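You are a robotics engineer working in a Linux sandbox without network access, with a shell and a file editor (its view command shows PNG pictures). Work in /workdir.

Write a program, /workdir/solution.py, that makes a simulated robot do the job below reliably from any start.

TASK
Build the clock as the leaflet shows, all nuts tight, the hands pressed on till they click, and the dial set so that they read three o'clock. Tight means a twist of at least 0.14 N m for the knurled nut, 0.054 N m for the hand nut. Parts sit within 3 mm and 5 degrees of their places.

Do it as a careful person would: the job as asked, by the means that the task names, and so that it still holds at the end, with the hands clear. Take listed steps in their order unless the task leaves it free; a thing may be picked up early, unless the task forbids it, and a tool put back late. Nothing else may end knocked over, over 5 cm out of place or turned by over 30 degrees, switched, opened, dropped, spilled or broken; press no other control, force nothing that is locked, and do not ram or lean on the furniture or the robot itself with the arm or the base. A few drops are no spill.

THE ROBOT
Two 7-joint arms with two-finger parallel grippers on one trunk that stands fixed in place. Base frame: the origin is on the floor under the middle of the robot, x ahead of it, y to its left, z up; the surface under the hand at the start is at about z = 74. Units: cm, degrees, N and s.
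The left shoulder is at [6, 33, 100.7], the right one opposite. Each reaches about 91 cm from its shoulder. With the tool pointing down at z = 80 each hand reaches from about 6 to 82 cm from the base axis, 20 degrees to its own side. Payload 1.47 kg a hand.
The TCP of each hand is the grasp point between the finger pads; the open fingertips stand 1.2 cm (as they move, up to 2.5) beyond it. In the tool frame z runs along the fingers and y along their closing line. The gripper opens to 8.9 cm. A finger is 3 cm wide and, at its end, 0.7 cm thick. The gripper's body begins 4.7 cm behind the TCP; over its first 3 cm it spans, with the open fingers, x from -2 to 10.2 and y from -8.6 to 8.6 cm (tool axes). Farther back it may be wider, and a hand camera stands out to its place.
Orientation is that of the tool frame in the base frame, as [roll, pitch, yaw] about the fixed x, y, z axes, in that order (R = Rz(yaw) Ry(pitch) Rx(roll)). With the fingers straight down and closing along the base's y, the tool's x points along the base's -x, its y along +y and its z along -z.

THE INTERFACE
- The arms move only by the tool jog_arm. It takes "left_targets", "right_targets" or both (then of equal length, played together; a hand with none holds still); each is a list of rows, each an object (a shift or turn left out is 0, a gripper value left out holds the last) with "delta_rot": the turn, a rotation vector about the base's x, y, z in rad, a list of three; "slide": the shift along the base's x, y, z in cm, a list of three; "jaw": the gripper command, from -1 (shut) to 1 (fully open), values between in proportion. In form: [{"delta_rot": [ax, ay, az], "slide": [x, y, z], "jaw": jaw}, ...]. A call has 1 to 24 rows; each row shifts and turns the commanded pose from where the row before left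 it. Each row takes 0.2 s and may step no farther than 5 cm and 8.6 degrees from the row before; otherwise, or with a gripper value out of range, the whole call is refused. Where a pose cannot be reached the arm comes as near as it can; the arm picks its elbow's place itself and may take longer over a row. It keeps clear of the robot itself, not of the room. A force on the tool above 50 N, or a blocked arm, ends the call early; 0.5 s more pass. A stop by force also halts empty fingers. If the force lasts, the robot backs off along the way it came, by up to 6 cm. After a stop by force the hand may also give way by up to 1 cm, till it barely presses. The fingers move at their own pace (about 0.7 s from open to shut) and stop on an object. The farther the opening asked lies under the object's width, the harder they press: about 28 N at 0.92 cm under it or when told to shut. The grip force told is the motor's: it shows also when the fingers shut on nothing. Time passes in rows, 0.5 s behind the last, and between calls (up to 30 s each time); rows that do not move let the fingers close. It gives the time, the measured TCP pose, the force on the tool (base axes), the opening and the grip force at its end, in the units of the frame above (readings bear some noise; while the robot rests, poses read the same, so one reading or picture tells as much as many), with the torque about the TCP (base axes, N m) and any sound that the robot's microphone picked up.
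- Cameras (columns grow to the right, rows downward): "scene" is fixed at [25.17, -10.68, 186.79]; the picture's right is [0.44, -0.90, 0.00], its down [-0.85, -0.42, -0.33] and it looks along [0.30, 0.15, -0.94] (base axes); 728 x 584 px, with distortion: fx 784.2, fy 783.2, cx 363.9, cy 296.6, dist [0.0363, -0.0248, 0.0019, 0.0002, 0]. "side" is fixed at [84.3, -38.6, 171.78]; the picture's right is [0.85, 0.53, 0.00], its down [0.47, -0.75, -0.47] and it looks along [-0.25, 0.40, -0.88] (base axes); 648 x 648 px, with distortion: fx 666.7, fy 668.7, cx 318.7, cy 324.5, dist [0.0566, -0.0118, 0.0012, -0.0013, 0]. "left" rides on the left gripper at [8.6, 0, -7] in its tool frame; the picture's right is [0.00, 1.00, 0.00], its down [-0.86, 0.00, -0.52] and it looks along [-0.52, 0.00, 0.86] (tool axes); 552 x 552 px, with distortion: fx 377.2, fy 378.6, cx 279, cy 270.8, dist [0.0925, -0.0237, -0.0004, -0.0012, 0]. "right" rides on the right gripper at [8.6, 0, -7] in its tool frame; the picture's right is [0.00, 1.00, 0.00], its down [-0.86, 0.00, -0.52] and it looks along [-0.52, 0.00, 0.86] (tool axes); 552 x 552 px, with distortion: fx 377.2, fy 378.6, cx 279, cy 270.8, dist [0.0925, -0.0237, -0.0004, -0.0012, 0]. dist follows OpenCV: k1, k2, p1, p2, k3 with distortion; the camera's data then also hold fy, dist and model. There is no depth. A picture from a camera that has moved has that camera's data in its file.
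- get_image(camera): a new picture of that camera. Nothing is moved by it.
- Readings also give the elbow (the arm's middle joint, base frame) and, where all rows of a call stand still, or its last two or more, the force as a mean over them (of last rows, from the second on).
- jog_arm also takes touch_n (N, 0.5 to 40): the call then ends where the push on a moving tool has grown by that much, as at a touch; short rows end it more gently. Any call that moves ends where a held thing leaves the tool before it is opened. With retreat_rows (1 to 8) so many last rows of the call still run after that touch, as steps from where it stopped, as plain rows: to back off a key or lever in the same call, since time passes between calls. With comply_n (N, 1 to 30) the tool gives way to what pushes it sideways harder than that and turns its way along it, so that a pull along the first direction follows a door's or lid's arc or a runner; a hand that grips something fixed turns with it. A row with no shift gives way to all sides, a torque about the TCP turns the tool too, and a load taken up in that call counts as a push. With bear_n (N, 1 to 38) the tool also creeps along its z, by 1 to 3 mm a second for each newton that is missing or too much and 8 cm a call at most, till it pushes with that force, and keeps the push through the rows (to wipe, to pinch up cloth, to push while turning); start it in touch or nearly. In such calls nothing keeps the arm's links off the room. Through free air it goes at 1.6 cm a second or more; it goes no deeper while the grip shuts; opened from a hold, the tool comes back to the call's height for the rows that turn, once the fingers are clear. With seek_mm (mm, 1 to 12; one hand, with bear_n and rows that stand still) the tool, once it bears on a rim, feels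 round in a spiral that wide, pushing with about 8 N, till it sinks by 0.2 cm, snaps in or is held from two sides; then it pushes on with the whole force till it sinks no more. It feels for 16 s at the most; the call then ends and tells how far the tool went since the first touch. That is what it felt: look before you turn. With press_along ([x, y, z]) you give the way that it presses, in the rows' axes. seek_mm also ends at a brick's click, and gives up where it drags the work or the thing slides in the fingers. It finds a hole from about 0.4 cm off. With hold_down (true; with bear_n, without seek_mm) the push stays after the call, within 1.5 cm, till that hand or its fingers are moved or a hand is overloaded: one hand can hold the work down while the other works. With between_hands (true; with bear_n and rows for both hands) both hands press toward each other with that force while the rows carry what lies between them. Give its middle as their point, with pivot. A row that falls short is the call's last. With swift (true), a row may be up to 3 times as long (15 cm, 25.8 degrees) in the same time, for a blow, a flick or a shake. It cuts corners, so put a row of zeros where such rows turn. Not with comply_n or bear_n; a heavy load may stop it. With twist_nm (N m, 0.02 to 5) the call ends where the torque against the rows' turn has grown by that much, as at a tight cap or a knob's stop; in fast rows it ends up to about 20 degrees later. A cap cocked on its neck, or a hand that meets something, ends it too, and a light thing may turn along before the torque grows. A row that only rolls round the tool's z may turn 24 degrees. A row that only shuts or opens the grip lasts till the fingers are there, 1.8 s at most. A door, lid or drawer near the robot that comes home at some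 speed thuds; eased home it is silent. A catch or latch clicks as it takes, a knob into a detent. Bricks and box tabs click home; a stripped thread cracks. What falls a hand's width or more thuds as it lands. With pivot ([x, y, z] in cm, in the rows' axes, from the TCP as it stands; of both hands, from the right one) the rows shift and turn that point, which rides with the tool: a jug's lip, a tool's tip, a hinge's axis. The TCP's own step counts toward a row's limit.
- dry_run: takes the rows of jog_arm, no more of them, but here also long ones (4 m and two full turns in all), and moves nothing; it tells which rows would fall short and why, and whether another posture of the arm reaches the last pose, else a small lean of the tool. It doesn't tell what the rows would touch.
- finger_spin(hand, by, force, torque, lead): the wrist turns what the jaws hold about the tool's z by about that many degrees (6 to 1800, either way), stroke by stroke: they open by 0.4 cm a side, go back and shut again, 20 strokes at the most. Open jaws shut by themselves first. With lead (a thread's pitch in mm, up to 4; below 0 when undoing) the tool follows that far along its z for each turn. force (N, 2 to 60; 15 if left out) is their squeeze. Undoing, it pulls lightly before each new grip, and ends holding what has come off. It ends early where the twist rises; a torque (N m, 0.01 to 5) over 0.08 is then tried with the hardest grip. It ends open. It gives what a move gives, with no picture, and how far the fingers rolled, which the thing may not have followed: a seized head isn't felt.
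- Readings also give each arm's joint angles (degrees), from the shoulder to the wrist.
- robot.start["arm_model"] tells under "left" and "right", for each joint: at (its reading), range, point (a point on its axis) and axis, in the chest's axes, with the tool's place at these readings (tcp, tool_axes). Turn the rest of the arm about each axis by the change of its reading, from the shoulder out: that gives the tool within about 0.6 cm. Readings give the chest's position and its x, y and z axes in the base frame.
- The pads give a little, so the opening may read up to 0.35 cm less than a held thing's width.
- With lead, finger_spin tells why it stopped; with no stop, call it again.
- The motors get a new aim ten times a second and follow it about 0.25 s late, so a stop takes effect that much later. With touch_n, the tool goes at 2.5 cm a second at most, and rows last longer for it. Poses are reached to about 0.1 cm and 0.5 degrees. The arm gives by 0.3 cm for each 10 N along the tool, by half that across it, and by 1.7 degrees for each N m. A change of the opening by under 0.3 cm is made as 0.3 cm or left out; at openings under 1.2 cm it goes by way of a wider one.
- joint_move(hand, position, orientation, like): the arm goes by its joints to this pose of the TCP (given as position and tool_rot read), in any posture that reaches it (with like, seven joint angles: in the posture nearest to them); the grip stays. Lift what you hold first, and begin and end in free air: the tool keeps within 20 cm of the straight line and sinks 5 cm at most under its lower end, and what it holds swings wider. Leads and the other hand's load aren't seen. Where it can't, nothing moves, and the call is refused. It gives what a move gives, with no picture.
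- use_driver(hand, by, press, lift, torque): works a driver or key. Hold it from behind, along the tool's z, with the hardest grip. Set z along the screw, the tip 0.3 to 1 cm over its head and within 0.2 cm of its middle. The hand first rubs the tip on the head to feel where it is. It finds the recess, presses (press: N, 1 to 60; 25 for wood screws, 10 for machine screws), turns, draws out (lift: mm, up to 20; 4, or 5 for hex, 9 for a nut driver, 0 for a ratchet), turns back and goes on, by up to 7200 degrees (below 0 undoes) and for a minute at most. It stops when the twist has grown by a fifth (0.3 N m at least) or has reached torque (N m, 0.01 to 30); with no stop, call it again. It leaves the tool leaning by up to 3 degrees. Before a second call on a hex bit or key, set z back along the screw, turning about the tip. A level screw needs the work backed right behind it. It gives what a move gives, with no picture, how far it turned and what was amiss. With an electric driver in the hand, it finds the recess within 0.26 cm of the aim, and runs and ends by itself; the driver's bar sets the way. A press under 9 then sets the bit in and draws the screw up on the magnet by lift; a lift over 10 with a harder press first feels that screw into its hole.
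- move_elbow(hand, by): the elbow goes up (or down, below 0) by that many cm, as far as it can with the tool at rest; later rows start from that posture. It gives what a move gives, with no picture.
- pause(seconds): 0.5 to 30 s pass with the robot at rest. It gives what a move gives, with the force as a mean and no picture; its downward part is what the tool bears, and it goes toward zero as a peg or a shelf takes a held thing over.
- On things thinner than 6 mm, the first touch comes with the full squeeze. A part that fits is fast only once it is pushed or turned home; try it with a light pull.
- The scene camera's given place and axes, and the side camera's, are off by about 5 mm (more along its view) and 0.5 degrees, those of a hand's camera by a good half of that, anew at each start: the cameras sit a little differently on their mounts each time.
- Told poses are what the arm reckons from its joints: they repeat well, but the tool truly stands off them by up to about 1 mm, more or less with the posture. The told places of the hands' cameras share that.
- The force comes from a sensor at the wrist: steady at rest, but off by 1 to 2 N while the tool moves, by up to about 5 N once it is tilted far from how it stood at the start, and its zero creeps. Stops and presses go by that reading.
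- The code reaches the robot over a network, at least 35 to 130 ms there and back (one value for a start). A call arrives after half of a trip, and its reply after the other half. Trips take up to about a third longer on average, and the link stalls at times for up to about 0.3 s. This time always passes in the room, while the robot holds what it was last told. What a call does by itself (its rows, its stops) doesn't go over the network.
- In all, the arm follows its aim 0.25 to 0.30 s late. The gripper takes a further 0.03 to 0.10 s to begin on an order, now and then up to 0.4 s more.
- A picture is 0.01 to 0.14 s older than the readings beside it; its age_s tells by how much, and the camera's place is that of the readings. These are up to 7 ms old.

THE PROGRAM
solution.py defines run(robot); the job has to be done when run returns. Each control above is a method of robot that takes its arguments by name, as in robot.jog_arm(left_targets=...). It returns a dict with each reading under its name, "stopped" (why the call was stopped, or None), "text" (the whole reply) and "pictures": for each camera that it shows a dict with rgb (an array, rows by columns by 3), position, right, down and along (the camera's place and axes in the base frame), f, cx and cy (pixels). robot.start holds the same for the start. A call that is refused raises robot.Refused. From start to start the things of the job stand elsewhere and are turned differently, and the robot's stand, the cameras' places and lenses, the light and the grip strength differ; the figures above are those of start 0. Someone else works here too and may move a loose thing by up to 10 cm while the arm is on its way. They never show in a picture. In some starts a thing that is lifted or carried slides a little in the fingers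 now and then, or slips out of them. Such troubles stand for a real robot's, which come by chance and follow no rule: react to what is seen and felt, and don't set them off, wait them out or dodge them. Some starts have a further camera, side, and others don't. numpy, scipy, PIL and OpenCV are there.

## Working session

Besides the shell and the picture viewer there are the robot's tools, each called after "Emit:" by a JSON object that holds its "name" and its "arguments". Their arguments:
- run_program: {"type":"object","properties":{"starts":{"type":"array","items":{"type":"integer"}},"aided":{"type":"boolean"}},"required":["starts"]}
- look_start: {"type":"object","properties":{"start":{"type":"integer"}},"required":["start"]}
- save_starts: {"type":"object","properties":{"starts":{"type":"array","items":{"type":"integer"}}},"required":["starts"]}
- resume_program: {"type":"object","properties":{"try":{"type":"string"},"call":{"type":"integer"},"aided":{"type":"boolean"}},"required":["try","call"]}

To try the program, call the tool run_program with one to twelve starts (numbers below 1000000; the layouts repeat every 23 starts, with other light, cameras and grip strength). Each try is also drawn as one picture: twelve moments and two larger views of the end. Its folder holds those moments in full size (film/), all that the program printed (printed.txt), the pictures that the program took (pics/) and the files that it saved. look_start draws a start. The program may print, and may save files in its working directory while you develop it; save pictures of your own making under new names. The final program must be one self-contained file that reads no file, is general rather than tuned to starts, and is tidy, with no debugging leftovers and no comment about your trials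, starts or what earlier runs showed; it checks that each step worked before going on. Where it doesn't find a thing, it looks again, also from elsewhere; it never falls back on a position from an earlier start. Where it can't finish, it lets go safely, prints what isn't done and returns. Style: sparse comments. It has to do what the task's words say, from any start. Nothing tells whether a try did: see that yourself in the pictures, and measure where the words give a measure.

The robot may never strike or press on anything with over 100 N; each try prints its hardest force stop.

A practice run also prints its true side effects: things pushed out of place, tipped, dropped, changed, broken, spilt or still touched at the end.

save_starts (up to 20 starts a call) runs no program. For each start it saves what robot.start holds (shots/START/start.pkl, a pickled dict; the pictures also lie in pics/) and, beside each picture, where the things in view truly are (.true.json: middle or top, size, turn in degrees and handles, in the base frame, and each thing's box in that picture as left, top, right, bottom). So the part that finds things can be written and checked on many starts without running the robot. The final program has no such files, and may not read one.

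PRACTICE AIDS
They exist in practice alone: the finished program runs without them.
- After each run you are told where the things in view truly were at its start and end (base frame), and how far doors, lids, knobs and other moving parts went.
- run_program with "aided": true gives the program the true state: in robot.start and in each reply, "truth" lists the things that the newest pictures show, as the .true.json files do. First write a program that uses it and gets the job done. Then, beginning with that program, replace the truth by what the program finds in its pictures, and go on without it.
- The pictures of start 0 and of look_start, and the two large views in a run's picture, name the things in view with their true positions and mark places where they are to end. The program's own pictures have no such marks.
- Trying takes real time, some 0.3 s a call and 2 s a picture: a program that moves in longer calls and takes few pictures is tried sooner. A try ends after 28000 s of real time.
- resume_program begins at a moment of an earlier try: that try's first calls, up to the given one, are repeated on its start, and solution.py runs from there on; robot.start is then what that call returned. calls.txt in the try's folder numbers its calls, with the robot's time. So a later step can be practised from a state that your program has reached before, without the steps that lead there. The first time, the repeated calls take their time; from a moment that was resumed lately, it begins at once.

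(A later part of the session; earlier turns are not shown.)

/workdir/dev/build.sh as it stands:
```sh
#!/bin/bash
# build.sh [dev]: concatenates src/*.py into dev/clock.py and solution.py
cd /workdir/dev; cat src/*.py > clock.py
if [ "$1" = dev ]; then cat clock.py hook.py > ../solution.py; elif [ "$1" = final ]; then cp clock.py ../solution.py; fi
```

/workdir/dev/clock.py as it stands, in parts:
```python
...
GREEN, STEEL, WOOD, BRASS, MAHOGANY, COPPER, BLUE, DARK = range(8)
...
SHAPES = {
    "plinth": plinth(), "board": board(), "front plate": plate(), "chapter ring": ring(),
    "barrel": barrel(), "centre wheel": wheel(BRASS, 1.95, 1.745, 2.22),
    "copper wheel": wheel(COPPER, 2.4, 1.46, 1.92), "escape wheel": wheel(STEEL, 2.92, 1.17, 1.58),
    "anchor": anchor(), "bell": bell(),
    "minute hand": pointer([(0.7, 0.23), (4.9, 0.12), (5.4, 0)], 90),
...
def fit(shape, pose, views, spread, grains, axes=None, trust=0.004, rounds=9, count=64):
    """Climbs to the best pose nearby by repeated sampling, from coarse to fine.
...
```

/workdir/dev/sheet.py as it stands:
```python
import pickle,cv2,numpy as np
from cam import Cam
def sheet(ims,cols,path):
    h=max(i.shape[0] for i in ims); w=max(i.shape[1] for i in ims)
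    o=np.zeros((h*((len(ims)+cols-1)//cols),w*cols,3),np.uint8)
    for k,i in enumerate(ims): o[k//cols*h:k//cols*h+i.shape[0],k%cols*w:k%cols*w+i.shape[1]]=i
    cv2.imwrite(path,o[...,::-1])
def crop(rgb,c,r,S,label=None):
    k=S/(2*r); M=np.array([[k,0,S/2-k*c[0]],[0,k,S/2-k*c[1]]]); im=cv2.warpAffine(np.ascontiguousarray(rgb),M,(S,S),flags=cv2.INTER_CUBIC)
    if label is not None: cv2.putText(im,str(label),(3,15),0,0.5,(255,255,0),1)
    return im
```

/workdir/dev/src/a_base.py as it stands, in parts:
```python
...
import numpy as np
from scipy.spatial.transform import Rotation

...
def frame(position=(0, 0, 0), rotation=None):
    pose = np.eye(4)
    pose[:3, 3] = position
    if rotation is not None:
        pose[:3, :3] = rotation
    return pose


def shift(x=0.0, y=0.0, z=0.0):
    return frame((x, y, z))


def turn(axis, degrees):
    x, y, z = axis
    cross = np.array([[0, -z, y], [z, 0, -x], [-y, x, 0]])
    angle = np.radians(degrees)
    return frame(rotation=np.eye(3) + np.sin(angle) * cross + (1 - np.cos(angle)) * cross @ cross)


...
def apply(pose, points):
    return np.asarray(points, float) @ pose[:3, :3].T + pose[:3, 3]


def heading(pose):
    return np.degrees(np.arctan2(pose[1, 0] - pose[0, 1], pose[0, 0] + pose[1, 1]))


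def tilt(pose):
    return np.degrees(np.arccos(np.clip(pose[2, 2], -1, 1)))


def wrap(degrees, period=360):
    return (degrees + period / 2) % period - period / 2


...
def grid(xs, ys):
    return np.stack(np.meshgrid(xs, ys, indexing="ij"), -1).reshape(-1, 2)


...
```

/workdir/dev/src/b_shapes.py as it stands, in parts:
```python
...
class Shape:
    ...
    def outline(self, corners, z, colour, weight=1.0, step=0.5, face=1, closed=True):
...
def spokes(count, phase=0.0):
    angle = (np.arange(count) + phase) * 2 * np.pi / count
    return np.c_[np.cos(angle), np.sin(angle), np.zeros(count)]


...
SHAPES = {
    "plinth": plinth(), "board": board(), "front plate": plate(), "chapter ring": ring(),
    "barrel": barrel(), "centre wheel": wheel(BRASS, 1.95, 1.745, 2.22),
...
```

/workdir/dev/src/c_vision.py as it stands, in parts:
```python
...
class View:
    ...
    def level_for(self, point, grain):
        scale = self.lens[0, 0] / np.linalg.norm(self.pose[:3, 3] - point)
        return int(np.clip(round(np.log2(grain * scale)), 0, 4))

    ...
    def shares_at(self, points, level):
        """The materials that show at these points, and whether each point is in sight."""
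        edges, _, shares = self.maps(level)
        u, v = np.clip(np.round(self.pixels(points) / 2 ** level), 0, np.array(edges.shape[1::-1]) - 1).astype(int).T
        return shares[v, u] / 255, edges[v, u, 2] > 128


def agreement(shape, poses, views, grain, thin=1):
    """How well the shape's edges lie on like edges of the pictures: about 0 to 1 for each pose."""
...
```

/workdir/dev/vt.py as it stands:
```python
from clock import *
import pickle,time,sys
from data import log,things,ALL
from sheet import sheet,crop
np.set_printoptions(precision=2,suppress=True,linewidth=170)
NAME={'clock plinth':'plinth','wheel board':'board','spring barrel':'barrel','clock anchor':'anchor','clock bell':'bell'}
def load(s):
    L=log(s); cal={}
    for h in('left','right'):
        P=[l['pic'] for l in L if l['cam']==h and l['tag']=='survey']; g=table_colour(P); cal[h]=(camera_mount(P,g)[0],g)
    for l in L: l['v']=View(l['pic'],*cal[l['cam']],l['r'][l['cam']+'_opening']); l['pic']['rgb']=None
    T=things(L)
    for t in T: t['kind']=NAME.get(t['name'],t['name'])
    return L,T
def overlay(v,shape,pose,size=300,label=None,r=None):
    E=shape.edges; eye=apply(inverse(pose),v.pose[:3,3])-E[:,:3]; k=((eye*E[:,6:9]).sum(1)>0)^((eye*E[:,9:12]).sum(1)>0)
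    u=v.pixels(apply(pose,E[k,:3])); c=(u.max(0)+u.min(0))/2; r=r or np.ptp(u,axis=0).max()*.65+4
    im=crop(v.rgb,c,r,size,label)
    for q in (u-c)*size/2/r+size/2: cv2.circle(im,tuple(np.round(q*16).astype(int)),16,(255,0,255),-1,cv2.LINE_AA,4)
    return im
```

View /workdir/view/a.png

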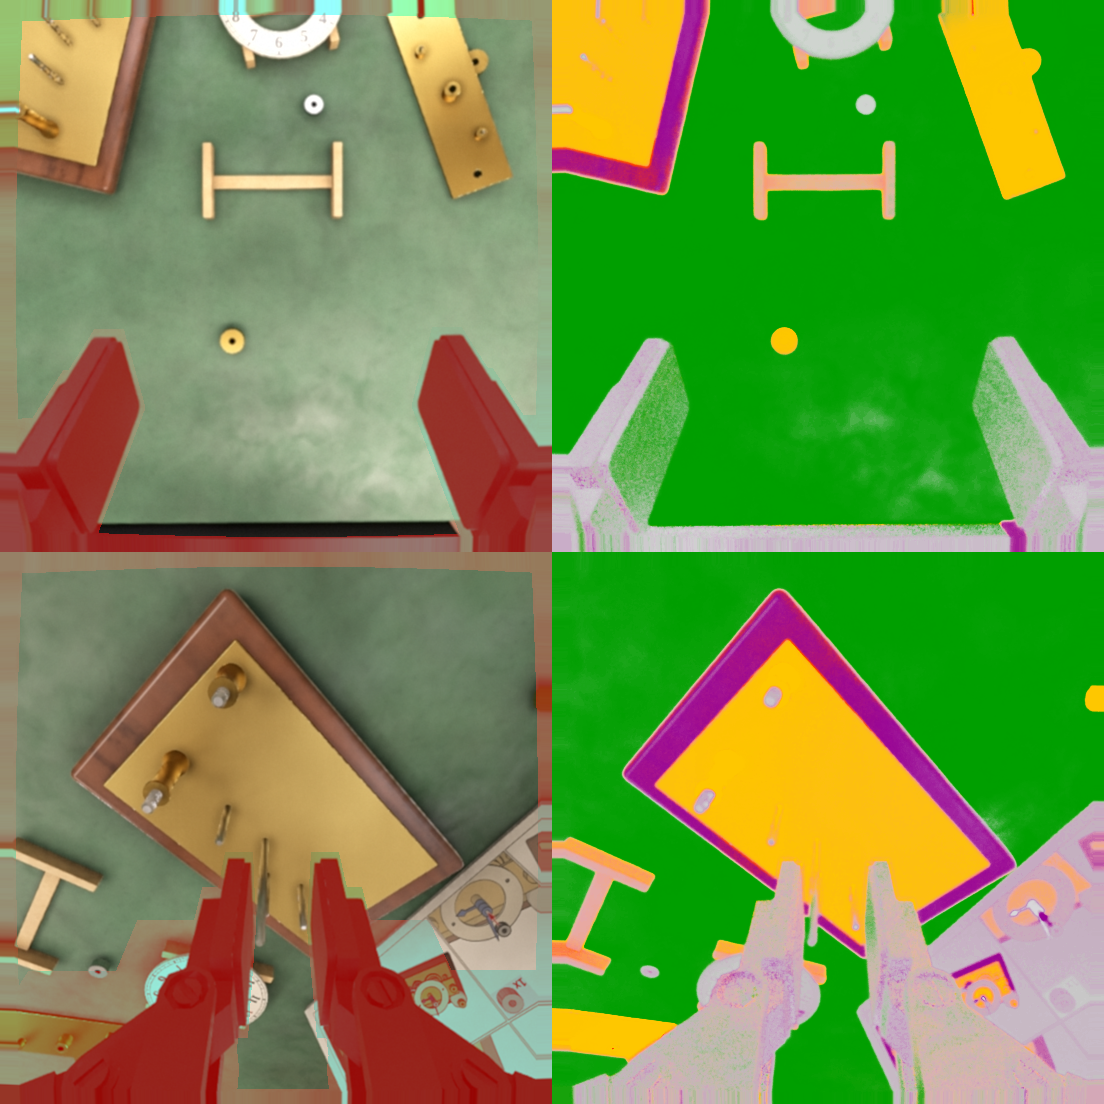

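```bash
cd /workdir/dev; sed -i 's/^from scipy.spatial.transform import Rotation/from scipy.spatial import ConvexHull\nfrom scipy.spatial.transform import Rotation/' src/a_base.py
cat > src/d_find.py <<'E'
# ---------------------------------------------------------------- finding things

@dataclass(eq=False)
class Thing:
    kind: str
    pose: np.ndarray
    score: float = 1.0
    fitted: bool = False

    @property
    def shape(self):
        return SHAPES[self.kind]

    @property
    def middle(self):
        return apply(self.pose, self.shape.middle)

    def cloud(self):
        return apply(self.pose, self.shape.cloud)

    def covers(self, cells, margin=0.0):
        """Which table cells lie under the thing's outline."""
        hull = ConvexHull(self.cloud()[:, :2]).equations
        return (cells @ hull[:, :2].T + hull[:, 2]).max(1) < margin


def resting_attitudes(shape):
    """The ways in which the shape can lie on a flat top, other than upright."""
    hull = ConvexHull(shape.cloud)
    a, b, c = shape.cloud[hull.simplices].transpose(1, 0, 2)
    areas, ups = np.linalg.norm(np.cross(b - a, c - a), axis=1), -hull.equations[:, :3]
    if not shape.period:
        ups = np.c_[np.hypot(ups[:, 0], ups[:, 1]), np.zeros(len(ups)), ups[:, 2]]
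    attitudes, least = [], 0.02 * areas.sum()
    while areas.max() > 0:
        up = ups[areas.argmax()]
        alike = ups @ up > np.cos(np.radians(12))
        if areas[alike].sum() > least and up[2] < 0.97:
            attitudes.append(frame(rotation=Rotation.align_vectors([Z], [up])[0].as_matrix()))
        areas[alike] = 0
    return attitudes


def laid(shape, attitude, yaws):
    """Poses at these yaws with the shape's middle over the origin and its lowest point at height 0."""
    x, y, _ = apply(attitude, shape.middle)
    rest = shift(-x, -y, -apply(attitude, shape.cloud)[:, 2].min()) @ attitude
    return np.array([turn(Z, yaw) @ rest for yaw in yaws])


def material_share(views, points, colour, grain):
    total, count = np.zeros(len(points)), np.zeros(len(points))
    for view in views:
        shares, seen = view.shares_at(points, view.level_for(points.mean(0), grain))
        total += shares[:, colour] * seen
        count += seen
    return total / np.maximum(count, 1)


def best_yaw(shape, pose, views, yaws, grain):
    poses = np.array([pose @ turn(Z, yaw) for yaw in yaws])
    return poses[agreement(shape, poses, views, grain).argmax()]


def dial_yaw(pose, views):
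    """Turns the ring's pose till its y axis points at the red twelve."""
    angles = np.arange(360)
    points = apply(pose, np.vstack([spokes(360) * r + 0.3 * Z for r in (4.3, 4.5, 4.7, 4.9)]))
    red, count = np.zeros(len(points)), np.zeros(len(points))
    for view in views:
        shares, seen = view.shares_at(points, 0)
        red += (shares[:, MAHOGANY] + shares[:, COPPER]) * seen
        count += seen
    red = (red / np.maximum(count, 1)).reshape(4, 360).mean(0)
    window = np.exp(-(wrap(angles[:, None] - angles) / 9.0) ** 2)
    return pose @ turn(Z, (window @ red).argmax() - 90)


def settle(kind, pose, views, slack=1.0):
    """The best fit near a rough pose; level if the pictures allow that."""
    shape = SHAPES[kind]
    grains = [g for g in (0.7, 0.4, 0.2, 0.1, 0.05) if g <= shape.grain * min(1.0, 1.5 * slack)] or [0.05]
    scale = max(v.lens[0, 0] / np.linalg.norm(v.pose[:3, 3] - pose[:3, 3]) for v in views)
    grains = [g for g in grains if g * scale > 0.7]
    reach, lean = 1.5 * shape.grain * slack, 0 if kind in ("plinth", "board") else 8 * slack
    spin = np.degrees(reach / shape.radius) if shape.period else 0
    rise = 0.4 * slack if lean else 0.1
    axes = pose @ frame(shape.middle)
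    pose, score = fit(shape, pose, views, (reach, reach, rise, lean, lean, spin), grains, axes, 0.002)
    if lean and tilt(pose) < 4 + 8 / shape.radius:
        level = frame(apply(pose, shape.middle)) @ turn(Z, heading(pose)) @ frame(-shape.middle)
        level, level_score = fit(shape, level, views, (0.1, 0.1, 0.15, 0, 0, spin and 2), grains[-2:], trust=0.001)
        if level_score > score - 0.025:
            pose, score = level, level_score
    return Thing(kind, pose, score)


def search(kind, views, cells, heights, toppled=False, keep=3):
    """The likeliest poses of a kind of thing over the given table cells, best first."""
    shape = SHAPES[kind]
    if toppled:
        attitudes = np.vstack([laid(shape, a, range(0, 360, 15)) for a in resting_attitudes(shape)])
    else:
        step = min(20, 130 * shape.grain / shape.radius if shape.grain > 0.2 else 20)
        attitudes = laid(shape, np.eye(4), np.arange(0, shape.period or 1, step))
    feet = np.c_[cells, heights]
    lift = np.mean(attitudes[:, 2, :3] @ shape.middle + attitudes[:, 2, 3])
    probes = spokes(4) * {"chapter ring": 4.7, "plinth": 5, "board": 6, "front plate": 1.8}.get(kind, 0.7)
    if len(feet):
        share = material_share(views, (feet[:, None] + probes + lift * Z).reshape(-1, 3), shape.colour, 0.5)
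        feet = feet[share.reshape(-1, 4).mean(1) > (0.5 if shape.grain > 0.2 else 0.08)]
    if not len(feet):
        return []
    poses = np.repeat(attitudes[None], len(feet), 0)
    poses[:, :, :3, 3] += feet[:, None]
    scores = agreement(shape, poses.reshape(-1, 4, 4), views, shape.grain, 3 if len(attitudes) > 1 else 1)
    scores = scores.reshape(len(feet), -1)
    found, tops = [], scores.max(1)
    while len(found) < keep and tops.max() > 0.1:
        i = tops.argmax()
        tops[np.linalg.norm(feet - feet[i], axis=1) < 1.3 + 0.2 * shape.radius] = 0
        pose = poses[i, scores[i].argmax()]
        if shape.period == 360 and not toppled and kind != "plinth":
            pose = best_yaw(shape, pose, views, range(0, 360, 3), shape.grain)
        thing = settle(kind, pose, views)
        if kind == "plinth":
            thing = settle(kind, best_yaw(shape, thing.pose, views, (0, 180), 0.15), views, 0.2)
        if kind == "chapter ring":
            thing.pose = dial_yaw(thing.pose, views)
        found.append(thing)
    return sorted(found, key=lambda thing: -thing.score)


E
./build.sh; cat > t1.py <<'E'
from vt import *
for s in map(int,sys.argv[1:]):
    L,T=load(s); V=[l['v'] for l in L if l['tag']=='survey']; big=[]; out=[]; t00=time.time()
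    for k,sh in SHAPES.items():
        t0=time.time(); st=1.5*sh.grain; cells=grid(np.arange(22,97,st),np.arange(-66,66,st))
        for b in big:
            if b.kind!='board': cells=cells[~b.covers(cells,-.5)]
        z=np.full(len(cells),74.7 if k in('front plate','chapter ring') else 74.)
        for b in big:
            if b.kind=='board': z[b.covers(cells)]=75
        F=search(k,V,cells,z,keep=5 if k=='knurled nut' else 3)
        tt=[t for t in T if t['kind']==k]
        def err(f):
            c=(sh.cloud.min(0)+sh.cloud.max(0))/2
            return min([np.linalg.norm(apply(f.pose,c)-t['centre']) for t in tt] or [9])
        n=3 if k=='knurled nut' else 1
        if sh.grain>.2 and F: big.append(F[0])
        y=wrap(heading(F[0].pose)-tt[0]['yaw'],sh.period or 360) if F and tt and (sh.period or k=='chapter ring') else 0
        out.append('%s %s|%s e%.1f y%.0f t%.0f/%s %.1fs'%(k[:5],' '.join('%.0f'%(100*f.score) for f in F[:n]),'%.0f'%(100*F[n].score) if len(F)>n else '',max([err(f) for f in F[:n]] or [9]),y,tilt(F[0].pose) if F else -1,tt[0].get('tilt') if tt else '',time.time()-t0))
    print(s,'; '.join(out),'%.0fs'%(time.time()-t00),flush=True)
E
export OMP_NUM_THREADS=1 OPENBLAS_NUM_THREADS=1; python t1.py 46 47 50 > /tmp/o0 & python t1.py 59 61 67 > /tmp/o1; wait; cat /tmp/o0 /tmp/o1
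```

```text
46 plint 23|23 e1.9 y0 t0/0 4.0s; board 67|67 e0.3 y1 t0/0 0.4s; front 59|59 e0.6 y-0 t0/0 0.9s; chapt 70|10 e0.2 y0 t0/0 0.4s; barre 48|45 e28.0 y0 t0/0 1.2s; centr 58|33 e0.1 y0 t0/0 1.0s; coppe 64| e0.2 y0 t0/0 0.7s; escap 45|34 e0.1 y0 t0/0 1.3s; ancho 70|18 e0.7 y-0 t0/0 0.8s; bell 65|38 e0.3 y0 t5/0 1.0s; minut 68|52 e0.2 y0 t0/0 1.1s; hour  75|54 e0.1 y-1 t0/0 1.1s; knurl 72 70 67|27 e0.2 y0 t0/0 0.8s; hand  83|68 e0.2 y0 t0/0 0.9s 16s
47 plint 27|22 e2.4 y-180 t0/0 3.8s; board 60|60 e0.6 y0 t0/0 0.4s; front 50|50 e0.2 y-0 t0/0 0.6s; chapt 66|10 e0.1 y0 t2/0 0.3s; barre 42|42 e44.4 y0 t0/0 1.0s; centr 51|45 e0.1 y0 t0/0 1.1s; coppe 65| e0.1 y0 t0/0 0.7s; escap 54|42 e0.2 y0 t0/0 1.3s; ancho 58|26 e0.3 y0 t0/0 0.8s; bell 68|38 e0.3 y0 t13/13 1.0s; minut 52|45 e34.2 y-132 t0/0 0.8s; hour  74|33 e0.1 y0 t0/0 0.8s; knurl 67 64 62|29 e0.2 y0 t0/0 0.9s; hand  88|37 e0.3 y0 t0/0 0.9s 14s
50 plint 20|17 e1.0 y-0 t0/0 3.7s; board 55|55 e0.6 y0 t0/0 0.6s; front 57|57 e0.3 y-0 t0/0 0.5s; chapt 63|17 e0.1 y0 t0/0 0.3s; barre 50|46 e0.1 y0 t15/15 1.1s; centr 54|41 e0.2 y0 t0/0 1.1s; coppe 41| e0.1 y0 t0/0 0.7s; escap 47|36 e0.1 y0 t0/0 1.2s; ancho 69|25 e0.1 y-1 t0/0 0.9s; bell 51|31 e0.1 y0 t0/0 1.1s; minut 57|52 e0.4 y1 t8/0 0.8s; hour  76|46 e0.1 y0 t0/0 1.0s; knurl 72 68 68|32 e0.2 y0 t0/0 1.0s; hand  86|44 e0.2 y0 t0/0 0.8s 15s
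59 plint 23|23 e1.3 y-180 t0/0 3.8s; board 57|57 e0.4 y0 t0/0 0.5s; front 52|52 e0.3 y-0 t13/13 0.5s; chapt 59|13 e0.2 y0 t0/0 0.3s; barre 42|18 e34.3 y0 t7/20 1.1s; centr 44|32 e0.2 y0 t0/0 1.0s; coppe 17| e0.5 y0 t0/59 0.6s; escap 41|30 e0.3 y0 t0/0 1.4s; ancho 20|16 e60.2 y-20 t16/68 0.9s; bell 63|21 e0.5 y0 t0/0 1.2s; minut 61|47 e0.3 y-0 t0/0 1.0s; hour  62|50 e0.2 y0 t0/0 1.2s; knurl 63 62 48|28 e0.2 y0 t0/0 0.9s; hand  74|68 e0.2 y0 t0/0 0.9s 15s
61 plint 31|19 e40.0 y176 t0/0 3.2s; board 62|62 e0.3 y0 t0/0 0.7s; front 28|26 e33.6 y5 t5/15 0.8s; chapt 70|16 e0.2 y105 t0/0 0.3s; barre 45|9 e35.2 y0 t3/0 1.2s; centr 57|9 e0.1 y0 t0/0 1.2s; coppe | e9.0 y0 t-1/0 0.5s; escap 34|33 e22.1 y0 t10/0 1.1s; ancho 60|22 e0.3 y0 t0/0 0.9s; bell 55|28 e0.1 y0 t0/0 1.0s; minut 59|46 e0.6 y-1 t0/0 0.9s; hour  66|48 e0.1 y-1 t0/0 1.0s; knurl 73 44 22|20 e12.6 y0 t0/0 1.0s; hand  36|18 e22.4 y0 t24/0 0.8s 15s
67 plint 20|19 e44.1 y73 t0/0 3.4s; board 49|46 e1.3 y-0 t0/0 0.6s; front 24|16 e46.5 y-73 t0/6 0.9s; chapt 72|14 e0.2 y-0 t0/0 0.3s; barre 12| e52.0 y0 t0/0 0.9s; centr 14| e46.7 y0 t13/0 0.9s; coppe | e9.0 y0 t-1/0 0.5s; escap 31|10 e24.1 y0 t0/0 1.3s; ancho 60|14 e0.2 y-1 t0/0 1.0s; bell 60|34 e0.3 y0 t19/18 1.1s; minut 45|21 e42.3 y-45 t0/0 0.9s; hour  66|31 e0.1 y-0 t0/0 0.8s; knurl 70 22 16|16 e26.1 y0 t16/0 1.2s; hand  87|49 e0.2 y0 t0/0 0.9s 15s
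```

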